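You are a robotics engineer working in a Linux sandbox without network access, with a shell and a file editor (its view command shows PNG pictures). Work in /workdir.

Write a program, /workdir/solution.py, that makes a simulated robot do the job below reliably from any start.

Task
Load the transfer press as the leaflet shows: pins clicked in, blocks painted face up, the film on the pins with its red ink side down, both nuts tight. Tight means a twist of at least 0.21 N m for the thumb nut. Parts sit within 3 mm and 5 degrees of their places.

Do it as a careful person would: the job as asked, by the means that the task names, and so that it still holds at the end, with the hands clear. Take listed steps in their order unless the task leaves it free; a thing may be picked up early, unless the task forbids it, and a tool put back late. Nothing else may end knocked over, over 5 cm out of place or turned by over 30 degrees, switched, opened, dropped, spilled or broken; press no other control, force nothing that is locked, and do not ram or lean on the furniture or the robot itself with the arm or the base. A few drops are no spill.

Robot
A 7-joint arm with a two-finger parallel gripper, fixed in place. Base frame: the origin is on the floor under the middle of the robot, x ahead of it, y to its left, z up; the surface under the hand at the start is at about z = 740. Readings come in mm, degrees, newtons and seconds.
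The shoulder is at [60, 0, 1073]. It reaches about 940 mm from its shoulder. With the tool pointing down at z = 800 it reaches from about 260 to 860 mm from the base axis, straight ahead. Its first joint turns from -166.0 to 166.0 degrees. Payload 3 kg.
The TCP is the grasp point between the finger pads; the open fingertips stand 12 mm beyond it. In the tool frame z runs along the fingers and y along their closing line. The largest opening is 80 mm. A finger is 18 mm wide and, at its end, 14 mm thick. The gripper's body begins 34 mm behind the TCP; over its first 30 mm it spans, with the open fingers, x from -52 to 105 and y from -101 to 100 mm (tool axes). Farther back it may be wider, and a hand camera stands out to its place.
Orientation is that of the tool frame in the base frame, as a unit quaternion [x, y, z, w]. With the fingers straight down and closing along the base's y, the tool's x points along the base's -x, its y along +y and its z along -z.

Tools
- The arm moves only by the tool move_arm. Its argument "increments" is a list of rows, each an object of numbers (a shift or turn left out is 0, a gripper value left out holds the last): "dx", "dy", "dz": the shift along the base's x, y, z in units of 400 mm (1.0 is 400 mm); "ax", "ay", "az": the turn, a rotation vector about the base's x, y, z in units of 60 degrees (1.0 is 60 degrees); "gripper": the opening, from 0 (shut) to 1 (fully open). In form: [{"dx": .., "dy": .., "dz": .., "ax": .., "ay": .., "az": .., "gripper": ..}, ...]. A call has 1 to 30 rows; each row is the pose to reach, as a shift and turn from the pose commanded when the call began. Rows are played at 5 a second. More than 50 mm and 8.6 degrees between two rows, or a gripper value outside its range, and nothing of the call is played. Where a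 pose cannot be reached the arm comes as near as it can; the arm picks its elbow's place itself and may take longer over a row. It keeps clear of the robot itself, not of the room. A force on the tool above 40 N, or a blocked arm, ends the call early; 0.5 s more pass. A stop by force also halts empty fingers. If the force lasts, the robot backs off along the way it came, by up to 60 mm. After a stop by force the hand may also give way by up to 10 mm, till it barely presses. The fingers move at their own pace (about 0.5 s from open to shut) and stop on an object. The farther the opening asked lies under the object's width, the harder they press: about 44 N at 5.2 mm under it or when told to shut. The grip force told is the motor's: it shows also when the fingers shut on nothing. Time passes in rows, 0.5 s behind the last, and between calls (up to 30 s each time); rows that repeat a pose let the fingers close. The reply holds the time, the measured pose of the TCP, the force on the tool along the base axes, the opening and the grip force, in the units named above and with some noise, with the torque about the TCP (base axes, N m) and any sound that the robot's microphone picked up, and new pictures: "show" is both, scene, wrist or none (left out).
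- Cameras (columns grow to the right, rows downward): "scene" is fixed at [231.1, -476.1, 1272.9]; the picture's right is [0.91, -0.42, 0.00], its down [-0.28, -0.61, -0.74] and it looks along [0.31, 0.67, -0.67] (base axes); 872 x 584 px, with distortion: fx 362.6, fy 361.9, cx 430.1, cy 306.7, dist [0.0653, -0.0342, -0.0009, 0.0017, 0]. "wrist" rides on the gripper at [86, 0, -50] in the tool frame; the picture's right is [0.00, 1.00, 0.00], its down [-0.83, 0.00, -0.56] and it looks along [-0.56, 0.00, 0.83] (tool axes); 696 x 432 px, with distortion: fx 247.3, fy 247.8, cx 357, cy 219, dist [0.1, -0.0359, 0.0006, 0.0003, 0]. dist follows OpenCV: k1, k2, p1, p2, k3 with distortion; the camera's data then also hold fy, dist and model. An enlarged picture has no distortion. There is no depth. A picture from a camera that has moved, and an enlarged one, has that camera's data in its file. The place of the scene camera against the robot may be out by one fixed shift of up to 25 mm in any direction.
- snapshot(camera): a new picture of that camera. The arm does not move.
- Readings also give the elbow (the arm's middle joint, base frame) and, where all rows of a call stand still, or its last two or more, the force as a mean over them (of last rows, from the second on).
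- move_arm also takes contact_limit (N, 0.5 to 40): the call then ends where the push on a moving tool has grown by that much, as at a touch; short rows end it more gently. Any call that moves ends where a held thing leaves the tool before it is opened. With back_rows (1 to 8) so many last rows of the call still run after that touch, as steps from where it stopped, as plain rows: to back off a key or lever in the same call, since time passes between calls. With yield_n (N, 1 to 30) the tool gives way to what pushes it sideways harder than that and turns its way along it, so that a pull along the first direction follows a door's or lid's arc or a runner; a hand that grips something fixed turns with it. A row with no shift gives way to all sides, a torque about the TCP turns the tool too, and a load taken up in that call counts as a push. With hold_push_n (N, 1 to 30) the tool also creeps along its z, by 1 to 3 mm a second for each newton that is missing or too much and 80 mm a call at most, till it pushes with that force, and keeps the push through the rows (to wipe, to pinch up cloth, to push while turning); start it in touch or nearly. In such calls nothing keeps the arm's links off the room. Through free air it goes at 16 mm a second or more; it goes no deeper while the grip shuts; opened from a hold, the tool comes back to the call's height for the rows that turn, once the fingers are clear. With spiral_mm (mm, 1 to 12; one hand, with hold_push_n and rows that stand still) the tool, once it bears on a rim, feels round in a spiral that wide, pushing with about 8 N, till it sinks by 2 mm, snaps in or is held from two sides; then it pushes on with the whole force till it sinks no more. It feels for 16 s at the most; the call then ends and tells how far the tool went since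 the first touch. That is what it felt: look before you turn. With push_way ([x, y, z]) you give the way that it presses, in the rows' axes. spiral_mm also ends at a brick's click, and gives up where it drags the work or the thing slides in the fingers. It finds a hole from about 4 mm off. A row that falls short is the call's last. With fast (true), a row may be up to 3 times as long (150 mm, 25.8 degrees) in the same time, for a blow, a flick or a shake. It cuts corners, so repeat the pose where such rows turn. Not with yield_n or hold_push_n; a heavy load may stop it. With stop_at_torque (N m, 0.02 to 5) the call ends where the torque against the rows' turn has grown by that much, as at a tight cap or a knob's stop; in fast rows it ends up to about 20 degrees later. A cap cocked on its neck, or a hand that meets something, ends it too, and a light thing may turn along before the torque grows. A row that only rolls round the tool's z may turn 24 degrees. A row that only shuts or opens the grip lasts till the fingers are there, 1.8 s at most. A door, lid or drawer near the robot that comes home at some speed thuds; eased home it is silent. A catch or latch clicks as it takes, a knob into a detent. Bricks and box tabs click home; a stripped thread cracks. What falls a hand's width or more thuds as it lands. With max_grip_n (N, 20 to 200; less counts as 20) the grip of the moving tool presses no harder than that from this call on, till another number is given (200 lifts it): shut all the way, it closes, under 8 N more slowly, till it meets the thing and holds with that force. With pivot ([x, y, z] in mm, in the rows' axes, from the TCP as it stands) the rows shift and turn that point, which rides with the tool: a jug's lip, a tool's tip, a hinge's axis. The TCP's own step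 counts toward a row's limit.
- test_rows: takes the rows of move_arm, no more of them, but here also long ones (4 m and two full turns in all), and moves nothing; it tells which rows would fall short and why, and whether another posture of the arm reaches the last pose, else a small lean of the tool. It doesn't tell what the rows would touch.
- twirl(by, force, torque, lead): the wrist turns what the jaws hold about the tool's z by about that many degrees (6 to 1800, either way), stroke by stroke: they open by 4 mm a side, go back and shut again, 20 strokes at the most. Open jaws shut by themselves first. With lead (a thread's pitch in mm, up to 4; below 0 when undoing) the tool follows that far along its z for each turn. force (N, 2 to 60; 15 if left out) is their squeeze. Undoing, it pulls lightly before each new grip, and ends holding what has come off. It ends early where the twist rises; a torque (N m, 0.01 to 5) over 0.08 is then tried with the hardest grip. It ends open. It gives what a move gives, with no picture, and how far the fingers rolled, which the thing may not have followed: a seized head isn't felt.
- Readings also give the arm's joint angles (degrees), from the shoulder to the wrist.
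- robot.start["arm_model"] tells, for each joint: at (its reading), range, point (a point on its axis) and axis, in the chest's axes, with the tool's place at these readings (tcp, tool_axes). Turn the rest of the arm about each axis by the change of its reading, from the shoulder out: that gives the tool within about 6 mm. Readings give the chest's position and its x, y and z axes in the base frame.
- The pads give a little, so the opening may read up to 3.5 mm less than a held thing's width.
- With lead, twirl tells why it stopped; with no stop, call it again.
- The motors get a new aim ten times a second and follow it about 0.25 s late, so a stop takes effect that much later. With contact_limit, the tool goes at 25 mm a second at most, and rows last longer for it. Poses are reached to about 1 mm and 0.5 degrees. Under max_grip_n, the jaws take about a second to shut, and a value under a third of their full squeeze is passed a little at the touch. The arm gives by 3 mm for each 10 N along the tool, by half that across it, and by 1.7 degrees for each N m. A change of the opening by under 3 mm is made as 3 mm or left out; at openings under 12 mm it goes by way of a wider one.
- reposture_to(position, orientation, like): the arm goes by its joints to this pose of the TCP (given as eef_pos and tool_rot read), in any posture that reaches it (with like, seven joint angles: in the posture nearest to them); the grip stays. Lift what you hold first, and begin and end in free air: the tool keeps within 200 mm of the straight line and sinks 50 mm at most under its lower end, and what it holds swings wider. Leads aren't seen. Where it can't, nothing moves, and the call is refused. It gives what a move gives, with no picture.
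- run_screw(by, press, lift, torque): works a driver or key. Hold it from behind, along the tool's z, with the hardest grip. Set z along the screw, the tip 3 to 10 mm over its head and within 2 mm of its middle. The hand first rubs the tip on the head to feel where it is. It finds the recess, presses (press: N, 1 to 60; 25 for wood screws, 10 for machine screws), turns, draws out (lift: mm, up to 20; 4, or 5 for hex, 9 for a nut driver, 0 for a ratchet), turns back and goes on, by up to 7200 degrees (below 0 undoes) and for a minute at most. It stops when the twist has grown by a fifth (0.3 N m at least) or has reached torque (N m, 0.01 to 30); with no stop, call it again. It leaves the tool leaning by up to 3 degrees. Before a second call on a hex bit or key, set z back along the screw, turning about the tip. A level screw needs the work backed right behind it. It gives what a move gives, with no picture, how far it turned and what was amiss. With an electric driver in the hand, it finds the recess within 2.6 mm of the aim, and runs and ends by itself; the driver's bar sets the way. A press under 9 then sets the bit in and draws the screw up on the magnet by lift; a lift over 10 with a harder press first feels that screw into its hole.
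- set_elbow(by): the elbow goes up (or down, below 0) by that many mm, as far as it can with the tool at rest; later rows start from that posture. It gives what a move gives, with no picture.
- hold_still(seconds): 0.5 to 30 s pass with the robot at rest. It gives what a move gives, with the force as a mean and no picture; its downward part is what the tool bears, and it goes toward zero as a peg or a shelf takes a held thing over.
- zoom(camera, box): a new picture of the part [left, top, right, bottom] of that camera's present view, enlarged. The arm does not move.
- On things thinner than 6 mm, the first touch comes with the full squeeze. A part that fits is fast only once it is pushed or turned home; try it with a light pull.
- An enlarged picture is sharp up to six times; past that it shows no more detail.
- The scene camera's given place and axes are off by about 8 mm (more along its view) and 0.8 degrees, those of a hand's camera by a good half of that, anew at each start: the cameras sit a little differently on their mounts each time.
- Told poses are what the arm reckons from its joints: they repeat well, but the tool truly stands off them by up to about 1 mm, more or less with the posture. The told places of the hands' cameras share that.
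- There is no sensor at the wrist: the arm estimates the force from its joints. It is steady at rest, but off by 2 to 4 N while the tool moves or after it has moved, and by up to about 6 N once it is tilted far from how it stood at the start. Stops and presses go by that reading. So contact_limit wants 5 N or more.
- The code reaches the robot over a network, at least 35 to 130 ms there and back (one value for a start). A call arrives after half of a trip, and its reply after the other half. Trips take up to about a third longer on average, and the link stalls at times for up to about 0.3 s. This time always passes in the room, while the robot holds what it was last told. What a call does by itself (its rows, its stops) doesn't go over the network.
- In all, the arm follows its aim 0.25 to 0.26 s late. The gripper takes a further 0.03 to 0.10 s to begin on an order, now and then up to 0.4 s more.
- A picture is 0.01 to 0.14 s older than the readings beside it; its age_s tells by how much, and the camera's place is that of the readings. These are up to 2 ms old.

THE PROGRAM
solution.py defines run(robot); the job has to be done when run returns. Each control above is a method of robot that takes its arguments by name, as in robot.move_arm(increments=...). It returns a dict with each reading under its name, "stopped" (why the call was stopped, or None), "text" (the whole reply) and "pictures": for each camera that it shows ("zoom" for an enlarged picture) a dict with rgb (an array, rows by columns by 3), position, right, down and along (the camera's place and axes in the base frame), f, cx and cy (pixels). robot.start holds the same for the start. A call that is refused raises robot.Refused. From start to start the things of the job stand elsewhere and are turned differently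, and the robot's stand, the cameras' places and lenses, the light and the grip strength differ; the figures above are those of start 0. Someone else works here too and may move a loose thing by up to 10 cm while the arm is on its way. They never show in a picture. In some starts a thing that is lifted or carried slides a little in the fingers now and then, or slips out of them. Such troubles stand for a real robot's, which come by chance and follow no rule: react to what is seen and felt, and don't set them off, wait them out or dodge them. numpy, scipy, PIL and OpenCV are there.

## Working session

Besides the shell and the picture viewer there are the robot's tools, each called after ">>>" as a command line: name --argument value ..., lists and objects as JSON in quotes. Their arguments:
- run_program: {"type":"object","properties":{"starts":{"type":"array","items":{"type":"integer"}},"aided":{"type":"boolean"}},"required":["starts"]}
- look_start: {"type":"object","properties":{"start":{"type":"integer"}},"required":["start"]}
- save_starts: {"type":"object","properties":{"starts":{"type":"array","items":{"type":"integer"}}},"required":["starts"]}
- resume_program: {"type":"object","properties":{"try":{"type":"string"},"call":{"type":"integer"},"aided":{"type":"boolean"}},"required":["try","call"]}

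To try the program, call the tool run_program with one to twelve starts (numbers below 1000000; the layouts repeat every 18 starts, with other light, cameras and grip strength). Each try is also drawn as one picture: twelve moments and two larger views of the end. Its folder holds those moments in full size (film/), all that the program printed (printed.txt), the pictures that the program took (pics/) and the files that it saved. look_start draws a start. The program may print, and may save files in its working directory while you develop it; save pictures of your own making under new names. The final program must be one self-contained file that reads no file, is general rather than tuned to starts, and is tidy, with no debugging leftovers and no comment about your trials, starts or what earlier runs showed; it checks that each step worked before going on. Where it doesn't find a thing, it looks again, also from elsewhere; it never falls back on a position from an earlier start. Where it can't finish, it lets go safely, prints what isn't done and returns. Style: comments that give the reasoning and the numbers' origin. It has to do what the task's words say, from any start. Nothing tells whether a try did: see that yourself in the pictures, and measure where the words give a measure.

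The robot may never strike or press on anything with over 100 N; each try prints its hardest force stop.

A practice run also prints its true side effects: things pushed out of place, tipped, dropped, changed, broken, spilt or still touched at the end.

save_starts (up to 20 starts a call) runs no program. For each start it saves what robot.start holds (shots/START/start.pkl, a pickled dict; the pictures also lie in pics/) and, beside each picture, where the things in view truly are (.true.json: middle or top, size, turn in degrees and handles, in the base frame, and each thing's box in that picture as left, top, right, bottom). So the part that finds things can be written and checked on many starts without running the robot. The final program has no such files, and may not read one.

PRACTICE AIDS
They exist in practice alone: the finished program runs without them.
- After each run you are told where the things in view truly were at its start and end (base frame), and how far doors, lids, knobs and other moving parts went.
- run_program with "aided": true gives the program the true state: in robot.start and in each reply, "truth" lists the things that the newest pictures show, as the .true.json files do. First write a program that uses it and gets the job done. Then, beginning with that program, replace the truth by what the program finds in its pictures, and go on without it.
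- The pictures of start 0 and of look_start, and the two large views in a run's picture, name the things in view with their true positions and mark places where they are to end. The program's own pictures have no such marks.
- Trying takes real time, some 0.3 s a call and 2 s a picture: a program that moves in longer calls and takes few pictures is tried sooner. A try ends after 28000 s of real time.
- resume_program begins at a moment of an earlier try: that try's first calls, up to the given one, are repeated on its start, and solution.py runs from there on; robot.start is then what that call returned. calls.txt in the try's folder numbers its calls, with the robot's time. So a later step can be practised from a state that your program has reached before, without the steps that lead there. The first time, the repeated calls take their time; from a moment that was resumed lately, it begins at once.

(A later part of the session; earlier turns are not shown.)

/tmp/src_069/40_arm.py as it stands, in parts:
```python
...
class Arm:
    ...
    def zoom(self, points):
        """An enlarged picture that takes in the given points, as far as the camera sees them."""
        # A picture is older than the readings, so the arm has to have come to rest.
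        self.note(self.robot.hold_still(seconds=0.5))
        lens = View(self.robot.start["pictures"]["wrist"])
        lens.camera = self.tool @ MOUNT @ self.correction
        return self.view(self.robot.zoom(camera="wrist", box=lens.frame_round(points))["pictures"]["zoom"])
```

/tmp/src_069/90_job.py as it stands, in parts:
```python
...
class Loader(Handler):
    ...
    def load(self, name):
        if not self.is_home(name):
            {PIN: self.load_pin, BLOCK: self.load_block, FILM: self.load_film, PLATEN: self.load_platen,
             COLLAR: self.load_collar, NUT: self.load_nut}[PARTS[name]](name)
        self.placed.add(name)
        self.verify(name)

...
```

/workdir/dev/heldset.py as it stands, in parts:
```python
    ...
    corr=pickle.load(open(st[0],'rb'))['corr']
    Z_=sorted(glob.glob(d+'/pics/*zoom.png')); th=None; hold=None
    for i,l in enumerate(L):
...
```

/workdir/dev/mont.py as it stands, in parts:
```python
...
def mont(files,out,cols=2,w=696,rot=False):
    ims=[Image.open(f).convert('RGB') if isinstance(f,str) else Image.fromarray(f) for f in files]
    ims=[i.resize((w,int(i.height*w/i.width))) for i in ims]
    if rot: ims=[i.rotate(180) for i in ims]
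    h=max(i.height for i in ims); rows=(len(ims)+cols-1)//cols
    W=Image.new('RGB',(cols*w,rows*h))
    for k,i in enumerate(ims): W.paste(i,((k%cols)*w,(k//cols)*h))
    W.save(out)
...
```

>>> run_program --starts '[127,128,129,130,131,132,133,134,135,136,137,138]'

```text
start 127: the program ran to its end; ended at 1896 s after 1145 calls; force stops 0; side effects: none; picture: runs/069_start127/film.png
truly, at the start (base frame, mm): white painting block middle [502.0, 427.0, 749.0], turned -14.0 degrees; yellow painting block middle [397.0, 460.0, 749.0], turned -5.0 degrees; blue painting block middle [222.0, 405.0, 749.0], turned -3.0 degrees; pressure collar middle [16.0, 463.0, 761.0], turned -140.0 degrees; pressure collar middle [62.0, 438.0, 761.0], turned 163.0 degrees; mounted film middle [48.0, 603.0, 823.0], turned 0.0 degrees; press platen middle [622.0, 665.0, 761.0], turned 74.0 degrees; register pin middle [-48.0, 418.0, 747.0], turned 15.0 degrees; thumb nut middle [172.0, 483.0, 748.0], turned -68.0 degrees; register pin middle [-63.0, 489.0, 747.0], turned -124.0 degrees; thumb nut middle [294.0, 426.0, 748.0], turned 154.0 degrees; fittings board middle [73.0, 478.0, 748.0], turned 0.0 degrees; film holder middle [48.0, 600.0, 756.0], turned 0.0 degrees
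truly, at the end (base frame, mm): pressure collar middle [438.0, 571.0, 823.0], turned 79.0 degrees; pressure collar middle [200.0, 572.0, 822.0], turned 32.0 degrees; mounted film middle [320.0, 566.0, 799.0], turned 0.0 degrees; press platen middle [320.0, 572.0, 821.0], turned 0.0 degrees; register pin middle [269.0, 627.0, 788.0], turned -101.0 degrees; thumb nut middle [438.0, 571.0, 836.0], turned 102.0 degrees; register pin middle [369.0, 627.0, 788.0], turned 85.0 degrees; transfer press middle [319.0, 583.0, 789.0], turned 0.0 degrees; leaflet middle [320.0, 752.0, 873.0], turned 0.0 degrees
truly, parts that move: brown mailer left inner wall turns from 90 (shut) to 0 (open) degrees: -0 at the start, -0 to -0 on the way, -0 at the end; brown mailer left outer wall turns from 90 (shut) to 0 (open) degrees: -0 at the start, -0 to -0 on the way, -0 at the end; brown mailer left back ear turns from 90 (shut) to 0 (open) degrees: 0 at the start, 0 to 0 on the way, 0 at the end; brown mailer left front ear turns from 90 (shut) to 0 (open) degrees: -0 at the start, -0 to -0 on the way, -0 at the end; brown mailer left wall top turns from 90 (shut) to 0 (open) degrees: -0 at the start, -0 to -0 on the way, -0 at the end; brown mailer left lid wing turns from 90 (shut) to 0 (open) degrees: 0 at the start, 0 to 0 on the way, 0 at the end
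The press is loaded.
The first nut bears a twist of 0.35 N m.
The second nut bears a twist of 0.35 N m.

start 128: the program ran to its end; ended at 2106 s after 1207 calls; force stops 0; side effects: none; picture: runs/069_start128/film.png
truly, at the start (base frame, mm): white painting block middle [596.0, 115.0, 749.0], turned -43.0 degrees; yellow painting block middle [633.0, 17.0, 749.0], turned -133.0 degrees; blue painting block middle [529.0, 184.0, 749.0], turned -42.0 degrees; pressure collar middle [542.0, 98.0, 752.0], turned 109.0 degrees; pressure collar middle [370.0, 330.0, 761.0], turned -79.0 degrees; mounted film middle [499.0, 413.0, 823.0], turned -45.0 degrees; press platen middle [919.0, 62.0, 761.0], turned 42.0 degrees; register pin middle [513.0, 251.0, 747.0], turned 48.0 degrees; thumb nut middle [276.0, 373.0, 748.0], turned -129.0 degrees; register pin middle [455.0, 197.0, 747.0], turned 120.0 degrees; thumb nut middle [534.0, 496.0, 748.0], turned -122.0 degrees; transfer press middle [675.0, 222.0, 789.0], turned -45.0 degrees; fittings board middle [415.0, 331.0, 748.0], turned -44.0 degrees; film holder middle [497.0, 411.0, 756.0], turned -45.0 degrees; leaflet middle [793.0, 341.0, 873.0], turned -45.0 degrees
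truly, at the end (base frame, mm): pressure collar middle [745.0, 129.0, 823.0], turned -67.0 degrees; pressure collar middle [580.0, 300.0, 822.0], turned 145.0 degrees; mounted film middle [659.0, 211.0, 799.0], turned -46.0 degrees; press platen middle [663.0, 214.0, 821.0], turned -46.0 degrees; register pin middle [737.0, 216.0, 788.0], turned -143.0 degrees; thumb nut middle [745.0, 129.0, 836.0], turned 75.0 degrees; register pin middle [668.0, 289.0, 788.0], turned -133.0 degrees; thumb nut middle [580.0, 300.0, 835.0], turned -66.0 degrees; transfer press middle [671.0, 222.0, 789.0], turned -46.0 degrees; leaflet middle [793.0, 341.0, 873.0], turned -45.0 degrees; brown mailer left inner wall middle [913.0, -110.0, 741.0], turned to -0.0 degrees (shut 90.0, open 0.0); brown mailer left wall top middle [935.0, -132.0, 741.0], turned to -0.0 degrees (shut 90.0, open 0.0); brown mailer left outer wall middle [958.0, -155.0, 741.0], turned to -0.0 degrees (shut 90.0, open 0.0); brown mailer left back ear middle [1021.0, -107.0, 741.0], turned to 0.0 degrees (shut 90.0, open 0.0)
truly, parts that move: brown mailer left inner wall turns from 90 (shut) to 0 (open) degrees: -0 at the start, -0 to -0 on the way, -0 at the end; brown mailer left wall top turns from 90 (shut) to 0 (open) degrees: -0 at the start, -0 to -0 on the way, -0 at the end; brown mailer left outer wall turns from 90 (shut) to 0 (open) degrees: -0 at the start, -0 to -0 on the way, -0 at the end; brown mailer left back ear turns from 90 (shut) to 0 (open) degrees: 0 at the start, 0 to 0 on the way, 0 at the end; brown mailer left front ear turns from 90 (shut) to 0 (open) degrees: -0 at the start, -0 to -0 on the way, -0 at the end; brown mailer left lid wing turns from 90 (shut) to 0 (open) degrees: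 0 at the start, 0 to 0 on the way, 0 at the end
The press is loaded.
The first nut bears a twist of 0.35 N m.
The second nut bears a twist of 0.35 N m.

start 129: the program ran to its end; ended at 2146 s after 1209 calls; force stops 0; side effects: none; picture: runs/069_start129/film.png
truly, at the start (base frame, mm): white painting block middle [547.0, 108.0, 749.0], turned -60.0 degrees; yellow painting block middle [630.0, -5.0, 749.0], turned 170.0 degrees; blue painting block middle [465.0, 187.0, 749.0], turned -55.0 degrees; pressure collar middle [381.0, 392.0, 745.0], turned 154.0 degrees; pressure collar middle [254.0, 418.0, 745.0], turned -36.0 degrees; mounted film middle [425.0, 427.0, 823.0], turned -45.0 degrees; press platen middle [874.0, 55.0, 761.0], turned 37.0 degrees; register pin middle [291.0, 274.0, 747.0], turned 111.0 degrees; thumb nut middle [385.0, 199.0, 748.0], turned 148.0 degrees; register pin middle [422.0, 257.0, 747.0], turned -156.0 degrees; thumb nut middle [495.0, 104.0, 752.0], turned -103.0 degrees; fittings board middle [349.0, 320.0, 748.0], turned -45.0 degrees; film holder middle [423.0, 426.0, 756.0], turned -45.0 degrees; transfer press middle [604.0, 222.0, 789.0], turned -45.0 degrees; leaflet middle [722.0, 341.0, 873.0], turned -45.0 degrees
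truly, at the end (base frame, mm): pressure collar middle [675.0, 128.0, 823.0], turned 67.0 degrees; pressure collar middle [509.0, 299.0, 823.0], turned 169.0 degrees; mounted film middle [589.0, 210.0, 799.0], turned -45.0 degrees; press platen middle [592.0, 214.0, 821.0], turned -45.0 degrees; register pin middle [667.0, 216.0, 788.0], turned -137.0 degrees; thumb nut middle [675.0, 128.0, 836.0], turned 32.0 degrees; register pin middle [597.0, 288.0, 788.0], turned -135.0 degrees; thumb nut middle [509.0, 299.0, 836.0], turned 133.0 degrees; transfer press middle [600.0, 221.0, 789.0], turned -46.0 degrees; leaflet middle [722.0, 341.0, 873.0], turned -45.0 degrees; brown mailer left inner wall middle [842.0, -110.0, 741.0], turned to -0.0 degrees (shut 90.0, open 0.0); brown mailer left wall top middle [865.0, -133.0, 741.0], turned to -0.0 degrees (shut 90.0, open 0.0); brown mailer left outer wall middle [887.0, -156.0, 741.0], turned to -0.0 degrees (shut 90.0, open 0.0); brown mailer left back ear middle [950.0, -107.0, 741.0], turned to 0.0 degrees (shut 90.0, open 0.0)
truly, parts that move: brown mailer left inner wall turns from 90 (shut) to 0 (open) degrees: -0 at the start, -0 to -0 on the way, -0 at the end; brown mailer left wall top turns from 90 (shut) to 0 (open) degrees: -0 at the start, -0 to -0 on the way, -0 at the end; brown mailer left outer wall turns from 90 (shut) to 0 (open) degrees: -0 at the start, -0 to -0 on the way, -0 at the end; brown mailer left back ear turns from 90 (shut) to 0 (open) degrees: 0 at the start, 0 to 0 on the way, 0 at the end; brown mailer left lid wing turns from 90 (shut) to 0 (open) degrees: 0 at the start, 0 to 0 on the way, 0 at the end; brown mailer left front ear turns from 90 (shut) to 0 (open) degrees: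 -0 at the start, -0 to -0 on the way, -0 at the end
The press is loaded.
The first nut bears a twist of 0.35 N m.
The second nut bears a twist of 0.35 N m.

start 130: the program ran to its end; ended at 2083 s after 1195 calls; force stops 0; side effects: none; picture: runs/069_start130/film.png
truly, at the start (base frame, mm): white painting block middle [613.0, 166.0, 749.0], turned -35.0 degrees; yellow painting block middle [678.0, 132.0, 749.0], turned -39.0 degrees; blue painting block middle [566.0, 212.0, 749.0], turned -45.0 degrees; pressure collar middle [492.0, 354.0, 761.0], turned -121.0 degrees; pressure collar middle [528.0, 274.0, 745.0], turned 4.0 degrees; mounted film middle [531.0, 463.0, 823.0], turned -45.0 degrees; press platen middle [921.0, 43.0, 761.0], turned 30.0 degrees; register pin middle [348.0, 427.0, 747.0], turned 163.0 degrees; thumb nut middle [410.0, 478.0, 748.0], turned 65.0 degrees; register pin middle [614.0, 565.0, 747.0], turned 168.0 degrees; thumb nut middle [494.0, 214.0, 748.0], turned -79.0 degrees; fittings board middle [455.0, 356.0, 748.0], turned -45.0 degrees; film holder middle [529.0, 461.0, 756.0], turned -45.0 degrees
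truly, at the end (base frame, mm): pressure collar middle [781.0, 161.0, 823.0], turned 85.0 degrees; pressure collar middle [615.0, 332.0, 823.0], turned 157.0 degrees; mounted film middle [695.0, 242.0, 799.0], turned -46.0 degrees; press platen middle [698.0, 246.0, 821.0], turned 134.0 degrees; register pin middle [703.0, 321.0, 788.0], turned -136.0 degrees; thumb nut middle [616.0, 332.0, 836.0], turned -90.0 degrees; register pin middle [772.0, 249.0, 788.0], turned -173.0 degrees; thumb nut middle [781.0, 161.0, 836.0], turned 133.0 degrees; transfer press middle [706.0, 254.0, 789.0], turned -46.0 degrees; leaflet middle [829.0, 376.0, 873.0], turned -45.0 degrees; brown mailer left inner wall middle [948.0, -75.0, 741.0], turned to -0.0 degrees (shut 90.0, open 0.0); brown mailer left wall top middle [971.0, -97.0, 741.0], turned to -0.0 degrees (shut 90.0, open 0.0); brown mailer left outer wall middle [993.0, -120.0, 741.0], turned to -0.0 degrees (shut 90.0, open 0.0); brown mailer left back ear middle [1057.0, -71.0, 741.0], turned to 0.0 degrees (shut 90.0, open 0.0)
truly, parts that move: brown mailer left inner wall turns from 90 (shut) to 0 (open) degrees: -0 at the start, -0 to -0 on the way, -0 at the end; brown mailer left wall top turns from 90 (shut) to 0 (open) degrees: -0 at the start, -0 to -0 on the way, -0 at the end; brown mailer left outer wall turns from 90 (shut) to 0 (open) degrees: -0 at the start, -0 to -0 on the way, -0 at the end; brown mailer left back ear turns from 90 (shut) to 0 (open) degrees: 0 at the start, 0 to 0 on the way, 0 at the end; brown mailer left front ear turns from 90 (shut) to 0 (open) degrees: -0 at the start, -0 to -0 on the way, -0 at the end; brown mailer left lid wing turns from 90 (shut) to 0 (open) degrees: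 0 at the start, 0 to 0 on the way, 0 at the end
Trouble with the second pin: the second pin is no longer where it was.
The press is loaded.
The first nut bears a twist of 0.35 N m.
The second nut bears a twist of 0.35 N m.

start 131: the program ran to its end; ended at 1985 s after 1208 calls; force stops 0; side effects: none; picture: runs/069_start131/film.png
truly, at the start (base frame, mm): white painting block middle [547.0, 83.0, 749.0], turned -23.0 degrees; yellow painting block middle [612.0, -24.0, 749.0], turned -102.0 degrees; blue painting block middle [478.0, 150.0, 749.0], turned -57.0 degrees; pressure collar middle [380.0, 348.0, 761.0], turned 147.0 degrees; pressure collar middle [331.0, 385.0, 761.0], turned -91.0 degrees; mounted film middle [434.0, 417.0, 823.0], turned -45.0 degrees; press platen middle [825.0, 21.0, 761.0], turned -141.0 degrees; register pin middle [231.0, 370.0, 747.0], turned 72.0 degrees; thumb nut middle [596.0, 78.0, 748.0], turned 108.0 degrees; register pin middle [425.0, 220.0, 747.0], turned 53.0 degrees; thumb nut middle [266.0, 427.0, 748.0], turned 102.0 degrees; fittings board middle [363.0, 317.0, 748.0], turned -48.0 degrees; film holder middle [433.0, 415.0, 756.0], turned -45.0 degrees
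truly, at the end (base frame, mm): pressure collar middle [675.0, 128.0, 823.0], turned 10.0 degrees; pressure collar middle [509.0, 298.0, 823.0], turned 123.0 degrees; mounted film middle [588.0, 210.0, 799.0], turned -45.0 degrees; press platen middle [592.0, 214.0, 821.0], turned 135.0 degrees; register pin middle [597.0, 288.0, 788.0], turned -125.0 degrees; thumb nut middle [509.0, 299.0, 836.0], turned -97.0 degrees; register pin middle [667.0, 217.0, 788.0], turned -125.0 degrees; thumb nut middle [676.0, 129.0, 836.0], turned -34.0 degrees; transfer press middle [600.0, 221.0, 789.0], turned -46.0 degrees; leaflet middle [722.0, 341.0, 873.0], turned -45.0 degrees; brown mailer left inner wall middle [842.0, -110.0, 741.0], turned to -0.0 degrees (shut 90.0, open 0.0); brown mailer left wall top middle [865.0, -133.0, 741.0], turned to -0.0 degrees (shut 90.0, open 0.0); brown mailer left outer wall middle [887.0, -155.0, 741.0], turned to -0.0 degrees (shut 90.0, open 0.0); fittings board middle [363.0, 317.0, 748.0], turned -48.0 degrees; brown mailer left back ear middle [950.0, -107.0, 741.0], turned to 0.0 degrees (shut 90.0, open 0.0)
truly, parts that move: brown mailer left inner wall turns from 90 (shut) to 0 (open) degrees: -0 at the start, -0 to -0 on the way, -0 at the end; brown mailer left wall top turns from 90 (shut) to 0 (open) degrees: -0 at the start, -0 to -0 on the way, -0 at the end; brown mailer left outer wall turns from 90 (shut) to 0 (open) degrees: -0 at the start, -0 to -0 on the way, -0 at the end; brown mailer left back ear turns from 90 (shut) to 0 (open) degrees: 0 at the start, 0 to 0 on the way, 0 at the end; brown mailer left lid wing turns from 90 (shut) to 0 (open) degrees: 0 at the start, 0 to 0 on the way, 0 at the end; brown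 mailer left front ear turns from 90 (shut) to 0 (open) degrees: -0 at the start, -0 to -0 on the way, -0 at the end
The press is loaded.
The first nut bears a twist of 0.35 N m.
The second nut bears a twist of 0.35 N m.

start 132: the program ran to its end; ended at 2234 s after 1239 calls; force stops 0; side effects: none; picture: runs/069_start132/film.png
truly, at the start (base frame, mm): white painting block middle [604.0, 156.0, 749.0], turned -45.0 degrees; yellow painting block middle [707.0, 75.0, 749.0], turned 130.0 degrees; blue painting block middle [547.0, 217.0, 749.0], turned -48.0 degrees; pressure collar middle [334.0, 348.0, 745.0], turned 22.0 degrees; pressure collar middle [488.0, 385.0, 761.0], turned 90.0 degrees; mounted film middle [495.0, 498.0, 823.0], turned -45.0 degrees; press platen middle [871.0, 52.0, 761.0], turned 26.0 degrees; register pin middle [568.0, 588.0, 747.0], turned -116.0 degrees; thumb nut middle [387.0, 469.0, 764.0], turned 146.0 degrees; register pin middle [267.0, 416.0, 747.0], turned -32.0 degrees; thumb nut middle [561.0, 163.0, 752.0], turned -7.0 degrees; fittings board middle [421.0, 404.0, 748.0], turned -46.0 degrees; transfer press middle [675.0, 293.0, 789.0], turned -45.0 degrees; film holder middle [493.0, 496.0, 756.0], turned -45.0 degrees
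truly, at the end (base frame, mm): pressure collar middle [743.0, 197.0, 823.0], turned -125.0 degrees; pressure collar middle [579.0, 370.0, 822.0], turned -78.0 degrees; mounted film middle [658.0, 280.0, 799.0], turned -46.0 degrees; press platen middle [661.0, 284.0, 821.0], turned -47.0 degrees; register pin middle [736.0, 286.0, 788.0], turned -139.0 degrees; thumb nut middle [580.0, 371.0, 835.0], turned -154.0 degrees; register pin middle [667.0, 358.0, 788.0], turned -134.0 degrees; thumb nut middle [743.0, 198.0, 836.0], turned -119.0 degrees; transfer press middle [669.0, 292.0, 789.0], turned -47.0 degrees; leaflet middle [793.0, 411.0, 873.0], turned -45.0 degrees; brown mailer left inner wall middle [913.0, -40.0, 741.0], turned to -0.0 degrees (shut 90.0, open 0.0); brown mailer left wall top middle [935.0, -62.0, 741.0], turned to -0.0 degrees (shut 90.0, open 0.0); brown mailer left outer wall middle [958.0, -85.0, 741.0], turned to -0.0 degrees (shut 90.0, open 0.0); brown mailer left back ear middle [1021.0, -36.0, 741.0], turned to 0.0 degrees (shut 90.0, open 0.0)
truly, parts that move: brown mailer left inner wall turns from 90 (shut) to 0 (open) degrees: -0 at the start, -0 to -0 on the way, -0 at the end; brown mailer left wall top turns from 90 (shut) to 0 (open) degrees: -0 at the start, -0 to -0 on the way, -0 at the end; brown mailer left outer wall turns from 90 (shut) to 0 (open) degrees: -0 at the start, -0 to -0 on the way, -0 at the end; brown mailer left back ear turns from 90 (shut) to 0 (open) degrees: 0 at the start, 0 to 0 on the way, 0 at the end; brown mailer left front ear turns from 90 (shut) to 0 (open) degrees: -0 at the start, -0 to -0 on the way, -0 at the end; brown mailer left lid wing turns from 90 (shut) to 0 (open) degrees: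 0 at the start, 0 to 0 on the way, 0 at the end
The press is loaded.
The first nut bears a twist of 0.35 N m.
The second nut bears a twist of 0.35 N m.

start 133: the program ran to its end; ended at 3005 s after 1672 calls; force stops 0; side effects: none; picture: runs/069_start133/film.png
truly, at the start (base frame, mm): white painting block middle [585.0, 255.0, 749.0], turned -179.0 degrees; yellow painting block middle [490.0, 298.0, 749.0], turned 30.0 degrees; blue painting block middle [421.0, 433.0, 749.0], turned 121.0 degrees; pressure collar middle [471.0, 727.0, 745.0], turned 37.0 degrees; pressure collar middle [283.0, 562.0, 761.0], turned 42.0 degrees; mounted film middle [392.0, 662.0, 823.0], turned -45.0 degrees; press platen middle [794.0, 292.0, 761.0], turned 42.0 degrees; register pin middle [410.0, 787.0, 747.0], turned 120.0 degrees; thumb nut middle [545.0, 347.0, 748.0], turned -156.0 degrees; register pin middle [475.0, 387.0, 747.0], turned 5.0 degrees; thumb nut middle [172.0, 600.0, 748.0], turned -49.0 degrees; fittings board middle [310.0, 547.0, 748.0], turned -53.0 degrees; film holder middle [390.0, 660.0, 756.0], turned -45.0 degrees
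truly, at the end (base frame, mm): pressure collar middle [635.0, 373.0, 823.0], turned 149.0 degrees; pressure collar middle [472.0, 547.0, 823.0], turned -114.0 degrees; mounted film middle [550.0, 456.0, 799.0], turned -47.0 degrees; press platen middle [553.0, 460.0, 821.0], turned -47.0 degrees; register pin middle [628.0, 462.0, 788.0], turned -138.0 degrees; thumb nut middle [635.0, 374.0, 836.0], turned 4.0 degrees; register pin middle [560.0, 535.0, 788.0], turned -147.0 degrees; thumb nut middle [472.0, 547.0, 836.0], turned 124.0 degrees; transfer press middle [562.0, 468.0, 789.0], turned -47.0 degrees; leaflet middle [687.0, 588.0, 873.0], turned -45.0 degrees; brown mailer left inner wall middle [807.0, 137.0, 741.0], turned to -0.0 degrees (shut 90.0, open 0.0); brown mailer left wall top middle [829.0, 115.0, 741.0], turned to -0.0 degrees (shut 90.0, open 0.0); brown mailer left outer wall middle [852.0, 92.0, 741.0], turned to -0.0 degrees (shut 90.0, open 0.0); fittings board middle [310.0, 547.0, 748.0], turned -53.0 degrees; brown mailer left back ear middle [915.0, 141.0, 741.0], turned to 0.0 degrees (shut 90.0, open 0.0)
truly, parts that move: brown mailer left inner wall turns from 90 (shut) to 0 (open) degrees: -0 at the start, -0 to -0 on the way, -0 at the end; brown mailer left wall top turns from 90 (shut) to 0 (open) degrees: -0 at the start, -0 to -0 on the way, -0 at the end; brown mailer left outer wall turns from 90 (shut) to 0 (open) degrees: -0 at the start, -0 to -0 on the way, -0 at the end; brown mailer left back ear turns from 90 (shut) to 0 (open) degrees: 0 at the start, 0 to 0 on the way, 0 at the end; brown mailer left front ear turns from 90 (shut) to 0 (open) degrees: -0 at the start, -0 to -0 on the way, -0 at the end; brown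 mailer left lid wing turns from 90 (shut) to 0 (open) degrees: 0 at the start, 0 to 0 on the way, 0 at the end
Trouble with the second pin: there is no way to take hold of the second pin.
Trouble with the second pin: a move ended early (stopped in row 5: the held thing left the tool; the commanded pose is now the measured one).
The press is loaded.
The first nut bears a twist of 0.25 N m.
The second nut bears a twist of 0.25 N m.

start 134: the program ran to its end; ended at 2374 s after 1364 calls; force stops 0; side effects: none; picture: runs/069_start134/film.png
truly, at the start (base frame, mm): white painting block middle [318.0, 384.0, 749.0], turned -157.0 degrees; yellow painting block middle [482.0, 396.0, 749.0], turned 171.0 degrees; blue painting block middle [222.0, 377.0, 749.0], turned -178.0 degrees; pressure collar middle [-44.0, 443.0, 745.0], turned -71.0 degrees; pressure collar middle [181.0, 403.0, 745.0], turned 87.0 degrees; mounted film middle [48.0, 553.0, 823.0], turned 0.0 degrees; press platen middle [626.0, 637.0, 761.0], turned 78.0 degrees; register pin middle [190.0, 449.0, 747.0], turned -44.0 degrees; thumb nut middle [59.0, 377.0, 764.0], turned -74.0 degrees; register pin middle [51.0, 324.0, 747.0], turned 31.0 degrees; thumb nut middle [270.0, 352.0, 748.0], turned -144.0 degrees; transfer press middle [320.0, 534.0, 789.0], turned 0.0 degrees
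truly, at the end (base frame, mm): pressure collar middle [198.0, 522.0, 822.0], turned 134.0 degrees; pressure collar middle [435.0, 516.0, 823.0], turned -114.0 degrees; mounted film middle [316.0, 514.0, 799.0], turned -1.0 degrees; press platen middle [317.0, 519.0, 821.0], turned -1.0 degrees; register pin middle [268.0, 576.0, 788.0], turned -108.0 degrees; thumb nut middle [198.0, 522.0, 835.0], turned -7.0 degrees; register pin middle [368.0, 573.0, 788.0], turned -76.0 degrees; thumb nut middle [436.0, 516.0, 836.0], turned 113.0 degrees; transfer press middle [317.0, 530.0, 789.0], turned -1.0 degrees; leaflet middle [320.0, 702.0, 873.0], turned 0.0 degrees
truly, parts that move: brown mailer left inner wall turns from 90 (shut) to 0 (open) degrees: -0 at the start, -0 to -0 on the way, -0 at the end; brown mailer left wall top turns from 90 (shut) to 0 (open) degrees: -0 at the start, -0 to -0 on the way, -0 at the end; brown mailer left outer wall turns from 90 (shut) to 0 (open) degrees: -0 at the start, -0 to -0 on the way, -0 at the end; brown mailer left back ear turns from 90 (shut) to 0 (open) degrees: 0 at the start, 0 to 0 on the way, 0 at the end; brown mailer left lid wing turns from 90 (shut) to 0 (open) degrees: 0 at the start, 0 to 0 on the way, 0 at the end; brown mailer left front ear turns from 90 (shut) to 0 (open) degrees: -0 at the start, -0 to -0 on the way, -0 at the end
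The press is loaded.
The first nut bears a twist of 0.3 N m.
The second nut bears a twist of 0.3 N m.

start 135: the program ran to its end; ended at 2573 s after 1433 calls; force stops 0; side effects: none; picture: runs/069_start135/film.png
truly, at the start (base frame, mm): white painting block middle [360.0, 366.0, 749.0], turned -52.0 degrees; yellow painting block middle [439.0, 294.0, 749.0], turned 67.0 degrees; blue painting block middle [281.0, 412.0, 749.0], turned -40.0 degrees; pressure collar middle [195.0, 459.0, 752.0], turned -131.0 degrees; pressure collar middle [103.0, 519.0, 745.0], turned -100.0 degrees; mounted film middle [242.0, 673.0, 823.0], turned -42.0 degrees; press platen middle [626.0, 242.0, 761.0], turned 35.0 degrees; register pin middle [76.0, 560.0, 747.0], turned -60.0 degrees; thumb nut middle [272.0, 750.0, 748.0], turned -2.0 degrees; register pin middle [76.0, 641.0, 747.0], turned 87.0 degrees; thumb nut middle [232.0, 413.0, 748.0], turned -175.0 degrees; transfer press middle [427.0, 470.0, 789.0], turned -45.0 degrees; leaflet middle [546.0, 588.0, 873.0], turned -45.0 degrees; brown mailer left inner wall middle [666.0, 137.0, 741.0], turned to -0.0 degrees (shut 90.0, open 0.0); brown mailer left wall top middle [688.0, 115.0, 741.0], turned to -0.0 degrees (shut 90.0, open 0.0); fittings board middle [172.0, 568.0, 748.0], turned -45.0 degrees
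truly, at the end (base frame, mm): pressure collar middle [496.0, 370.0, 823.0], turned -148.0 degrees; pressure collar middle [334.0, 546.0, 823.0], turned 170.0 degrees; mounted film middle [411.0, 455.0, 799.0], turned -48.0 degrees; press platen middle [414.0, 458.0, 821.0], turned 133.0 degrees; register pin middle [489.0, 459.0, 788.0], turned -68.0 degrees; thumb nut middle [335.0, 546.0, 836.0], turned -177.0 degrees; register pin middle [422.0, 532.0, 788.0], turned -149.0 degrees; thumb nut middle [495.0, 370.0, 836.0], turned 58.0 degrees; transfer press middle [423.0, 466.0, 789.0], turned -47.0 degrees; leaflet middle [546.0, 588.0, 873.0], turned -45.0 degrees; brown mailer left inner wall middle [666.0, 137.0, 741.0], turned to -0.0 degrees (shut 90.0, open 0.0); brown mailer left wall top middle [688.0, 115.0, 741.0], turned to -0.0 degrees (shut 90.0, open 0.0); brown mailer left outer wall middle [711.0, 92.0, 741.0], turned to -0.0 degrees (shut 90.0, open 0.0); brown mailer left back ear middle [774.0, 141.0, 741.0], turned to 0.0 degrees (shut 90.0, open 0.0)
truly, parts that move: brown mailer left inner wall turns from 90 (shut) to 0 (open) degrees: -0 at the start, -0 to -0 on the way, -0 at the end; brown mailer left wall top turns from 90 (shut) to 0 (open) degrees: -0 at the start, -0 to -0 on the way, -0 at the end; brown mailer left outer wall turns from 90 (shut) to 0 (open) degrees: -0 at the start, -0 to -0 on the way, -0 at the end; brown mailer left back ear turns from 90 (shut) to 0 (open) degrees: 0 at the start, 0 to 0 on the way, 0 at the end; brown mailer left lid wing turns from 90 (shut) to 0 (open) degrees: 0 at the start, 0 to 0 on the way, 0 at the end; brown mailer left front ear turns from 90 (shut) to 0 (open) degrees: -0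 at the start, -0 to -0 on the way, -0 at the end
The press is loaded.
The first nut bears a twist of 0.35 N m.
The second nut bears a twist of 0.3 N m.

start 136: the program ran to its end; ended at 2007 s after 1231 calls; force stops 0; side effects: none; picture: runs/069_start136/film.png
truly, at the start (base frame, mm): white painting block middle [516.0, 200.0, 749.0], turned -51.0 degrees; yellow painting block middle [626.0, 104.0, 749.0], turned -107.0 degrees; blue painting block middle [439.0, 281.0, 749.0], turned 51.0 degrees; pressure collar middle [307.0, 491.0, 745.0], turned 169.0 degrees; pressure collar middle [460.0, 577.0, 745.0], turned 122.0 degrees; mounted film middle [424.0, 489.0, 823.0], turned -40.0 degrees; press platen middle [805.0, 56.0, 761.0], turned 43.0 degrees; register pin middle [487.0, 135.0, 747.0], turned 75.0 degrees; thumb nut middle [312.0, 326.0, 752.0], turned 25.0 degrees; register pin middle [399.0, 216.0, 747.0], turned -26.0 degrees; thumb nut middle [566.0, 167.0, 748.0], turned -171.0 degrees; fittings board middle [349.0, 391.0, 748.0], turned -45.0 degrees; film holder middle [422.0, 487.0, 756.0], turned -40.0 degrees
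truly, at the end (base frame, mm): pressure collar middle [507.0, 369.0, 822.0], turned -17.0 degrees; pressure collar middle [672.0, 197.0, 823.0], turned -34.0 degrees; mounted film middle [587.0, 279.0, 799.0], turned -46.0 degrees; press platen middle [589.0, 283.0, 821.0], turned -46.0 degrees; register pin middle [665.0, 285.0, 788.0], turned -125.0 degrees; thumb nut middle [508.0, 369.0, 835.0], turned -30.0 degrees; register pin middle [595.0, 357.0, 788.0], turned -151.0 degrees; thumb nut middle [673.0, 197.0, 836.0], turned 93.0 degrees; transfer press middle [598.0, 291.0, 789.0], turned -46.0 degrees; leaflet middle [722.0, 411.0, 873.0], turned -45.0 degrees; brown mailer left inner wall middle [842.0, -40.0, 741.0], turned to -0.0 degrees (shut 90.0, open 0.0); brown mailer left wall top middle [865.0, -62.0, 741.0], turned to -0.0 degrees (shut 90.0, open 0.0); brown mailer left outer wall middle [887.0, -85.0, 741.0], turned to -0.0 degrees (shut 90.0, open 0.0); brown mailer left back ear middle [950.0, -36.0, 741.0], turned to 0.0 degrees (shut 90.0, open 0.0)
truly, parts that move: brown mailer left inner wall turns from 90 (shut) to 0 (open) degrees: -0 at the start, -0 to -0 on the way, -0 at the end; brown mailer left wall top turns from 90 (shut) to 0 (open) degrees: -0 at the start, -0 to -0 on the way, -0 at the end; brown mailer left outer wall turns from 90 (shut) to 0 (open) degrees: -0 at the start, -0 to -0 on the way, -0 at the end; brown mailer left back ear turns from 90 (shut) to 0 (open) degrees: 0 at the start, 0 to 0 on the way, 0 at the end; brown mailer left lid wing turns from 90 (shut) to 0 (open) degrees: 0 at the start, 0 to 0 on the way, 0 at the end; brown mailer left front ear turns from 90 (shut) to 0 (open) degrees: -0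 at the start, -0 to -0 on the way, -0 at the end
The press is loaded.
The first nut bears a twist of 0.25 N m.
The second nut bears a twist of 0.35 N m.

start 137: the program ran to its end; ended at 2502 s after 1379 calls; force stops 1, the hardest at 40 N; side effects: none; picture: runs/069_start137/film.png
truly, at the start (base frame, mm): white painting block middle [532.0, 33.0, 749.0], turned -43.0 degrees; yellow painting block middle [571.0, -57.0, 749.0], turned 108.0 degrees; blue painting block middle [423.0, 136.0, 749.0], turned -46.0 degrees; pressure collar middle [445.0, 183.0, 745.0], turned 32.0 degrees; pressure collar middle [350.0, 144.0, 745.0], turned 51.0 degrees; mounted film middle [384.0, 387.0, 823.0], turned -44.0 degrees; press platen middle [728.0, -75.0, 761.0], turned -133.0 degrees; register pin middle [465.0, 73.0, 747.0], turned 121.0 degrees; thumb nut middle [239.0, 371.0, 748.0], turned 115.0 degrees; register pin middle [397.0, 225.0, 747.0], turned 150.0 degrees; thumb nut middle [546.0, -20.0, 748.0], turned -156.0 degrees; transfer press middle [568.0, 187.0, 789.0], turned -45.0 degrees; brown mailer left inner wall middle [807.0, -146.0, 741.0], turned to -0.0 degrees (shut 90.0, open 0.0)
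truly, at the end (base frame, mm): pressure collar middle [638.0, 91.0, 823.0], turned -62.0 degrees; pressure collar middle [472.0, 263.0, 823.0], turned 105.0 degrees; mounted film middle [551.0, 173.0, 799.0], turned -46.0 degrees; press platen middle [555.0, 177.0, 821.0], turned 134.0 degrees; register pin middle [630.0, 179.0, 788.0], turned 3.0 degrees; thumb nut middle [473.0, 263.0, 836.0], turned -93.0 degrees; register pin middle [560.0, 252.0, 788.0], turned -115.0 degrees; thumb nut middle [638.0, 92.0, 836.0], turned 118.0 degrees; transfer press middle [563.0, 185.0, 789.0], turned -46.0 degrees; leaflet middle [687.0, 305.0, 873.0], turned -45.0 degrees; brown mailer left inner wall middle [807.0, -146.0, 741.0], turned to -0.0 degrees (shut 90.0, open 0.0); brown mailer left wall top middle [829.0, -168.0, 741.0], turned to -0.0 degrees (shut 90.0, open 0.0); brown mailer left outer wall middle [852.0, -191.0, 741.0], turned to -0.0 degrees (shut 90.0, open 0.0); brown mailer left back ear middle [915.0, -142.0, 741.0], turned to 0.0 degrees (shut 90.0, open 0.0)
truly, parts that move: brown mailer left inner wall turns from 90 (shut) to 0 (open) degrees: -0 at the start, -0 to -0 on the way, -0 at the end; brown mailer left wall top turns from 90 (shut) to 0 (open) degrees: -0 at the start, -0 to -0 on the way, -0 at the end; brown mailer left outer wall turns from 90 (shut) to 0 (open) degrees: -0 at the start, -0 to -0 on the way, -0 at the end; brown mailer left back ear turns from 90 (shut) to 0 (open) degrees: 0 at the start, 0 to 0 on the way, 0 at the end; brown mailer left lid wing turns from 90 (shut) to 0 (open) degrees: 0 at the start, 0 to 0 on the way, 0 at the end; brown mailer left front ear turns from 90 (shut) to 0 (open) degrees: -0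 at the start, -0 to -0 on the way, -0 at the end
Trouble with the first pin: a move ended early (stopped in row 22: the held thing left the tool; the commanded pose is now the measured one).
Trouble with the second pin: a move ended early (stopped in row 3: the held thing left the tool; the commanded pose is now the measured one).
The press is loaded.
The first nut bears a twist of 0.35 N m.
The second nut bears a twist of 0.35 N m.

start 138: the program ran to its end; ended at 2233 s after 1282 calls; force stops 0; side effects: none; picture: runs/069_start138/film.png
truly, at the start (base frame, mm): white painting block middle [464.0, 75.0, 749.0], turned 121.0 degrees; yellow painting block middle [542.0, 14.0, 749.0], turned 37.0 degrees; blue painting block middle [403.0, 177.0, 749.0], turned 111.0 degrees; pressure collar middle [254.0, 226.0, 745.0], turned -36.0 degrees; pressure collar middle [323.0, 291.0, 761.0], turned -156.0 degrees; mounted film middle [387.0, 378.0, 823.0], turned -42.0 degrees; press platen middle [808.0, -5.0, 761.0], turned 42.0 degrees; register pin middle [511.0, 508.0, 747.0], turned 12.0 degrees; thumb nut middle [396.0, 69.0, 748.0], turned 25.0 degrees; register pin middle [417.0, 497.0, 747.0], turned -179.0 degrees; thumb nut middle [238.0, 342.0, 752.0], turned 131.0 degrees; film holder middle [386.0, 376.0, 756.0], turned -42.0 degrees; fittings board middle [313.0, 285.0, 748.0], turned -45.0 degrees; transfer press middle [568.0, 187.0, 789.0], turned -45.0 degrees
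truly, at the end (base frame, mm): pressure collar middle [640.0, 91.0, 823.0], turned 67.0 degrees; pressure collar middle [475.0, 263.0, 823.0], turned 68.0 degrees; mounted film middle [554.0, 173.0, 799.0], turned -46.0 degrees; press platen middle [558.0, 176.0, 821.0], turned -46.0 degrees; register pin middle [632.0, 179.0, 788.0], turned -71.0 degrees; thumb nut middle [475.0, 262.0, 836.0], turned 57.0 degrees; register pin middle [563.0, 251.0, 788.0], turned -165.0 degrees; thumb nut middle [640.0, 91.0, 836.0], turned 28.0 degrees; transfer press middle [566.0, 184.0, 789.0], turned -46.0 degrees; leaflet middle [687.0, 305.0, 873.0], turned -45.0 degrees; brown mailer left inner wall middle [807.0, -146.0, 741.0], turned to -0.0 degrees (shut 90.0, open 0.0); brown mailer left wall top middle [829.0, -168.0, 741.0], turned to -0.0 degrees (shut 90.0, open 0.0); brown mailer left outer wall middle [852.0, -191.0, 741.0], turned to -0.0 degrees (shut 90.0, open 0.0); brown mailer left back ear middle [915.0, -142.0, 741.0], turned to 0.0 degrees (shut 90.0, open 0.0)
truly, parts that move: brown mailer left inner wall turns from 90 (shut) to 0 (open) degrees: -0 at the start, -0 to -0 on the way, -0 at the end; brown mailer left wall top turns from 90 (shut) to 0 (open) degrees: -0 at the start, -0 to -0 on the way, -0 at the end; brown mailer left outer wall turns from 90 (shut) to 0 (open) degrees: -0 at the start, -0 to -0 on the way, -0 at the end; brown mailer left back ear turns from 90 (shut) to 0 (open) degrees: 0 at the start, 0 to 0 on the way, 0 at the end; brown mailer left lid wing turns from 90 (shut) to 0 (open) degrees: 0 at the start, 0 to 0 on the way, 0 at the end; brown mailer left front ear turns from 90 (shut) to 0 (open) degrees: -0 at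 the start, -0 to -0 on the way, -0 at the end
Trouble with the first nut: the first nut is no longer where it was.
The press is loaded.
The first nut bears a twist of 0.35 N m.
The second nut bears a twist of 0.35 N m.
```

```bash
cd /workdir; ls runs/069_start137 runs/069_start137/film; ls runs/069_start137/pics | wc -l; cat dev/mont.py; grep -n -i "force\b.*above\|stopped" runs/069_start137/calls.txt | grep -v "changed by as much\|torque asked" | cut -c1-260 | head; head -c 600 runs/069_start137/calls.txt
```

```text
runs/069_start137:
calls.txt
film
film.png
pics
printed.txt
solution.py

runs/069_start137/film:
00_0s.png
01_36s.png
02_138s.png
03_194s.png
04_304s.png
05_546s.png
06_791s.png
07_1271s.png
08_1487s.png
09_1743s.png
10_2144s.png
11_2502s.png
306
import sys,glob
from PIL import Image
def mont(files,out,cols=2,w=696,rot=False):
    ims=[Image.open(f).convert('RGB') if isinstance(f,str) else Image.fromarray(f) for f in files]
    ims=[i.resize((w,int(i.height*w/i.width))) for i in ims]
    if rot: ims=[i.rotate(180) for i in ims]
    h=max(i.height for i in ims); rows=(len(ims)+cols-1)//cols
    W=Image.new('RGB',(cols*w,rows*h))
    for k,i in enumerate(ims): W.paste(i,((k%cols)*w,(k//cols)*h))
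    W.save(out)
if __name__=='__main__':
    mont(sys.argv[4:],sys.argv[1],int(sys.argv[2]),abs(int(sys.argv[3])),int(sys.argv[3])<0)
1 3.2 s hold_still
2 3.2 s zoom
3 6.0 s move_arm
4 6.8 s move_arm
5 7.8 s hold_still
6 7.9 s zoom
7 11.4 s move_arm
8 12.4 s hold_still
9 12.5 s zoom
10 15.9 s move_arm
11 16.9 s hold_still
12 17.0 s zoom
13 19.5 s move_arm
14 20.5 s hold_still
15 20.6 s zoom
16 24.0 s move_arm
17 25.1 s hold_still
18 25.1 s zoom
19 28.6 s move_arm
20 29.6 s hold_still
21 29.7 s zoom
22 36.0 s move_arm
23 37.0 s hold_still
24 37.1 s zoom
25 39.7 s move_arm
26 40.8 s hold_still
27 40.8 s zoom
28 41.8 s set_elbow
29 43.9 s move_arm
30 45.0 s hold_still
31 45.0 s zoom
32 46.4 s set_elbow
33 48.8 s move_arm
34 49.
```

View /workdir/runs/069_start137/film.png

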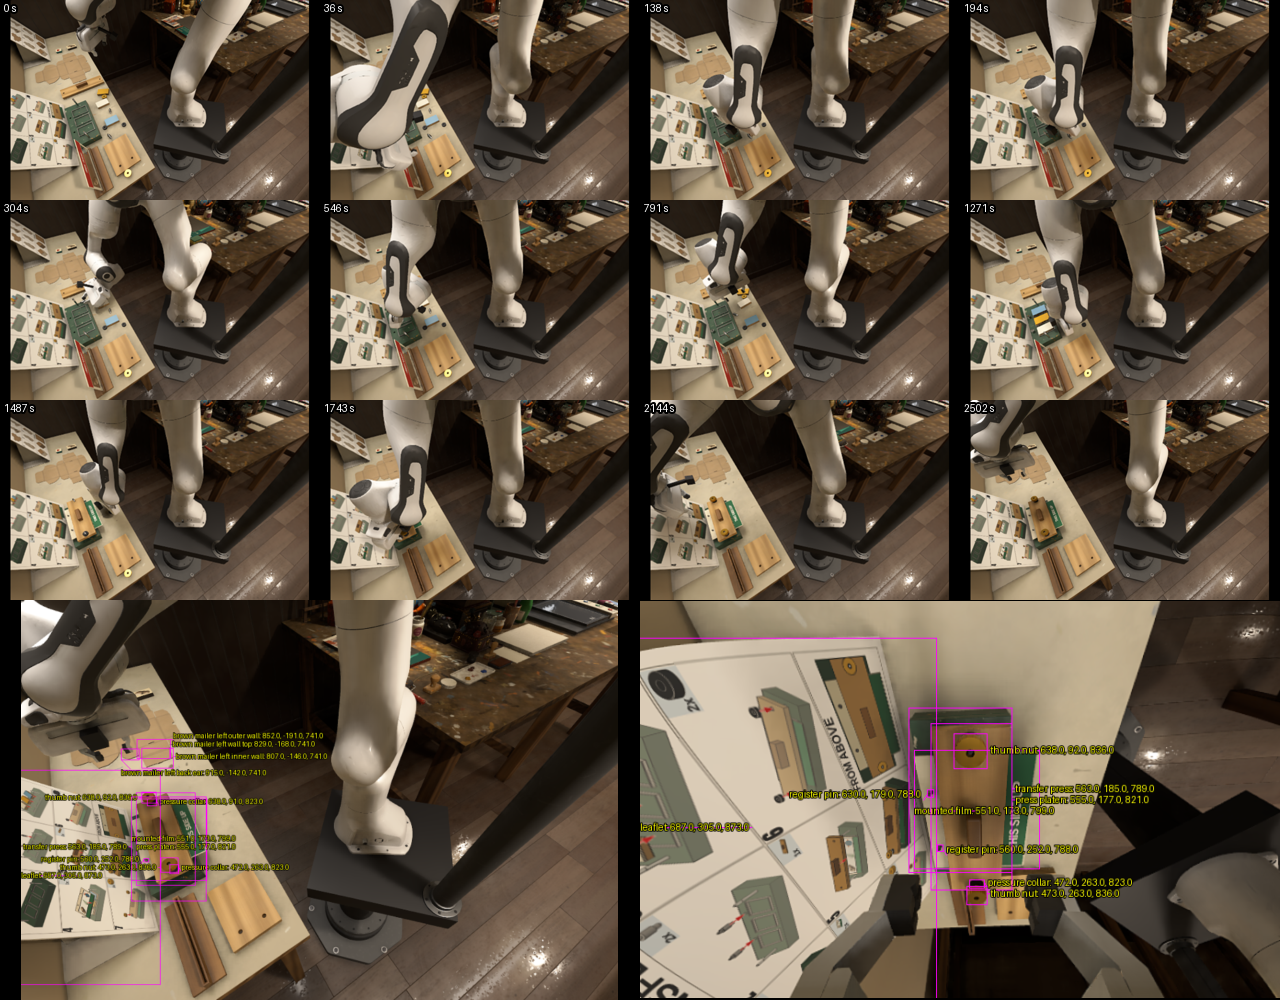

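```bash
cd /workdir && cat > /tmp/blk.py <<'EOF'
import sys,glob,cv2,numpy as np
sys.path.insert(0,'dev'); from mont import mont
out=[];ends=[]
for r in sorted(glob.glob(sys.argv[1])):
    fs=sorted(glob.glob(r+'/pics/*.png')+glob.glob(r+'/pics/*.jpg')); best=None
    for f in fs[len(fs)//3:]:
        im=cv2.imread(f); im=cv2.resize(im,(232,int(232*im.shape[0]/im.shape[1]))); h=cv2.cvtColor(im,cv2.COLOR_BGR2HSV)
        blue=((h[...,0]>88)&(h[...,0]<118)&(h[...,1]>45)&(h[...,2]>70)).astype('u1'); yel=((h[...,0]>15)&(h[...,0]<32)&(h[...,1]>170)&(h[...,2]>110)).astype('u1')
        k=np.ones((7,7),'u1'); b=cv2.erode(blue,k).sum(); y=cv2.erode(yel,k).sum()
        if b>25 and y>25: best=f
    print(r,best and best.split('/')[-1],len(fs))
    if best:
        im=cv2.resize(cv2.imread(best),(400,230)); cv2.putText(im,r[-3:],(5,20),0,.7,(0,0,255),2); out.append(im[...,::-1].copy())
mont(out,'/tmp/m.png',3,400)
EOF
python3 /tmp/blk.py 'runs/069_start*'
```

```text
runs/069_start127 355_zoom.png 115
runs/069_start128 318_zoom.png 127
runs/069_start129 485_zoom.png 129
runs/069_start130 416_zoom.png 125
runs/069_start131 388_zoom.png 123
runs/069_start132 423_zoom.png 121
runs/069_start133 650_zoom.png 156
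runs/069_start134 461_zoom.png 132
runs/069_start135 471_zoom.png 130
runs/069_start136 342_zoom.png 113
runs/069_start137 679_zoom.png 153
runs/069_start138 459_zoom.png 131
```

View /tmp/m.png

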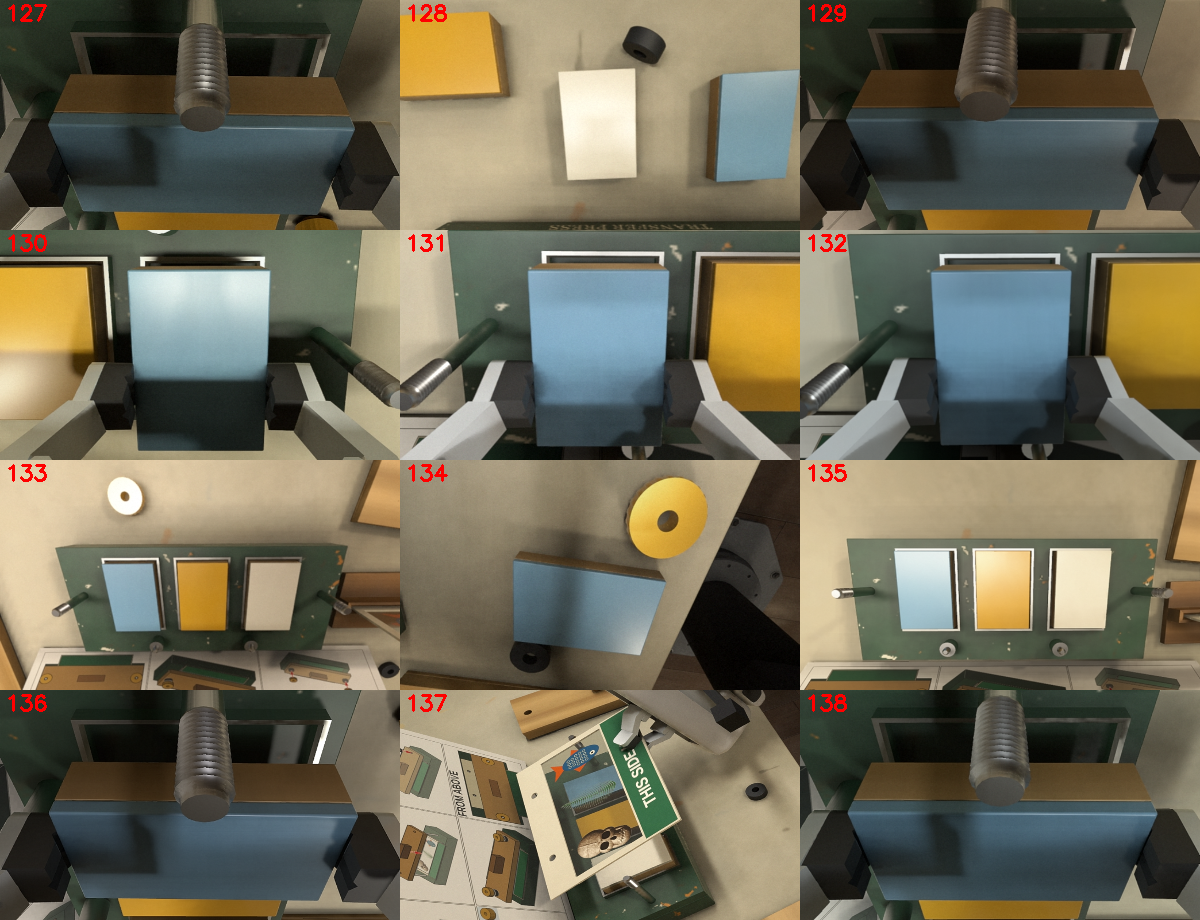

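```bash
cd /workdir && cat > /tmp/blk.py <<'EOF'
import sys,glob,cv2,json,numpy as np
sys.path.insert(0,'dev'); from mont import mont
out=[]
for r in sorted(glob.glob(sys.argv[1])):
    fs=sorted(glob.glob(r+'/pics/*zoom.png'),key=lambda f:int(f.split('/')[-1].split('_')[0]))
    J=[json.load(open(f[:-4]+'.json')) for f in fs]
    P=np.array([j['position'] for j in J]); A=np.array([j['along'] for j in J])
    # the overview station is the place that most pictures are taken from
    n=[(np.linalg.norm(P-p,axis=1)<25).sum()*(p[2]<1250) for p in P]; p=P[int(np.argmax(n))]
    ov=[f for f,q in zip(fs,P) if np.linalg.norm(q-p)<25]
    bl=[]
    for f in ov:
        im=cv2.imread(f); im=cv2.resize(im,(400,230)); h=cv2.cvtColor(im,cv2.COLOR_BGR2HSV)[80:190,60:340]
        bl.append(((h[...,0]>85)&(h[...,0]<120)&(h[...,1]>30)&(h[...,2]>80)).sum())
    k=max(i for i,b in enumerate(bl) if b>.75*max(bl)); last=max(i for i,b in enumerate(bl) if b>.15*max(bl))
    for f in (ov[k],ov[max(last,k+1)],ov[-1]):
        im=cv2.imread(f); H,W=im.shape[:2]; im=cv2.resize(im[int(H*.15):int(H*.98)],(300,140)); im=(255*(im/255)**.75).astype('u1'); cv2.putText(im,r[-3:],(3,15),0,.5,(0,0,255),2); out.append(im[...,::-1].copy())
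mont(out,'/tmp/m.png',6,300)
EOF
python3 /tmp/blk.py 'runs/069_start*'
```

```text
(no output)
```

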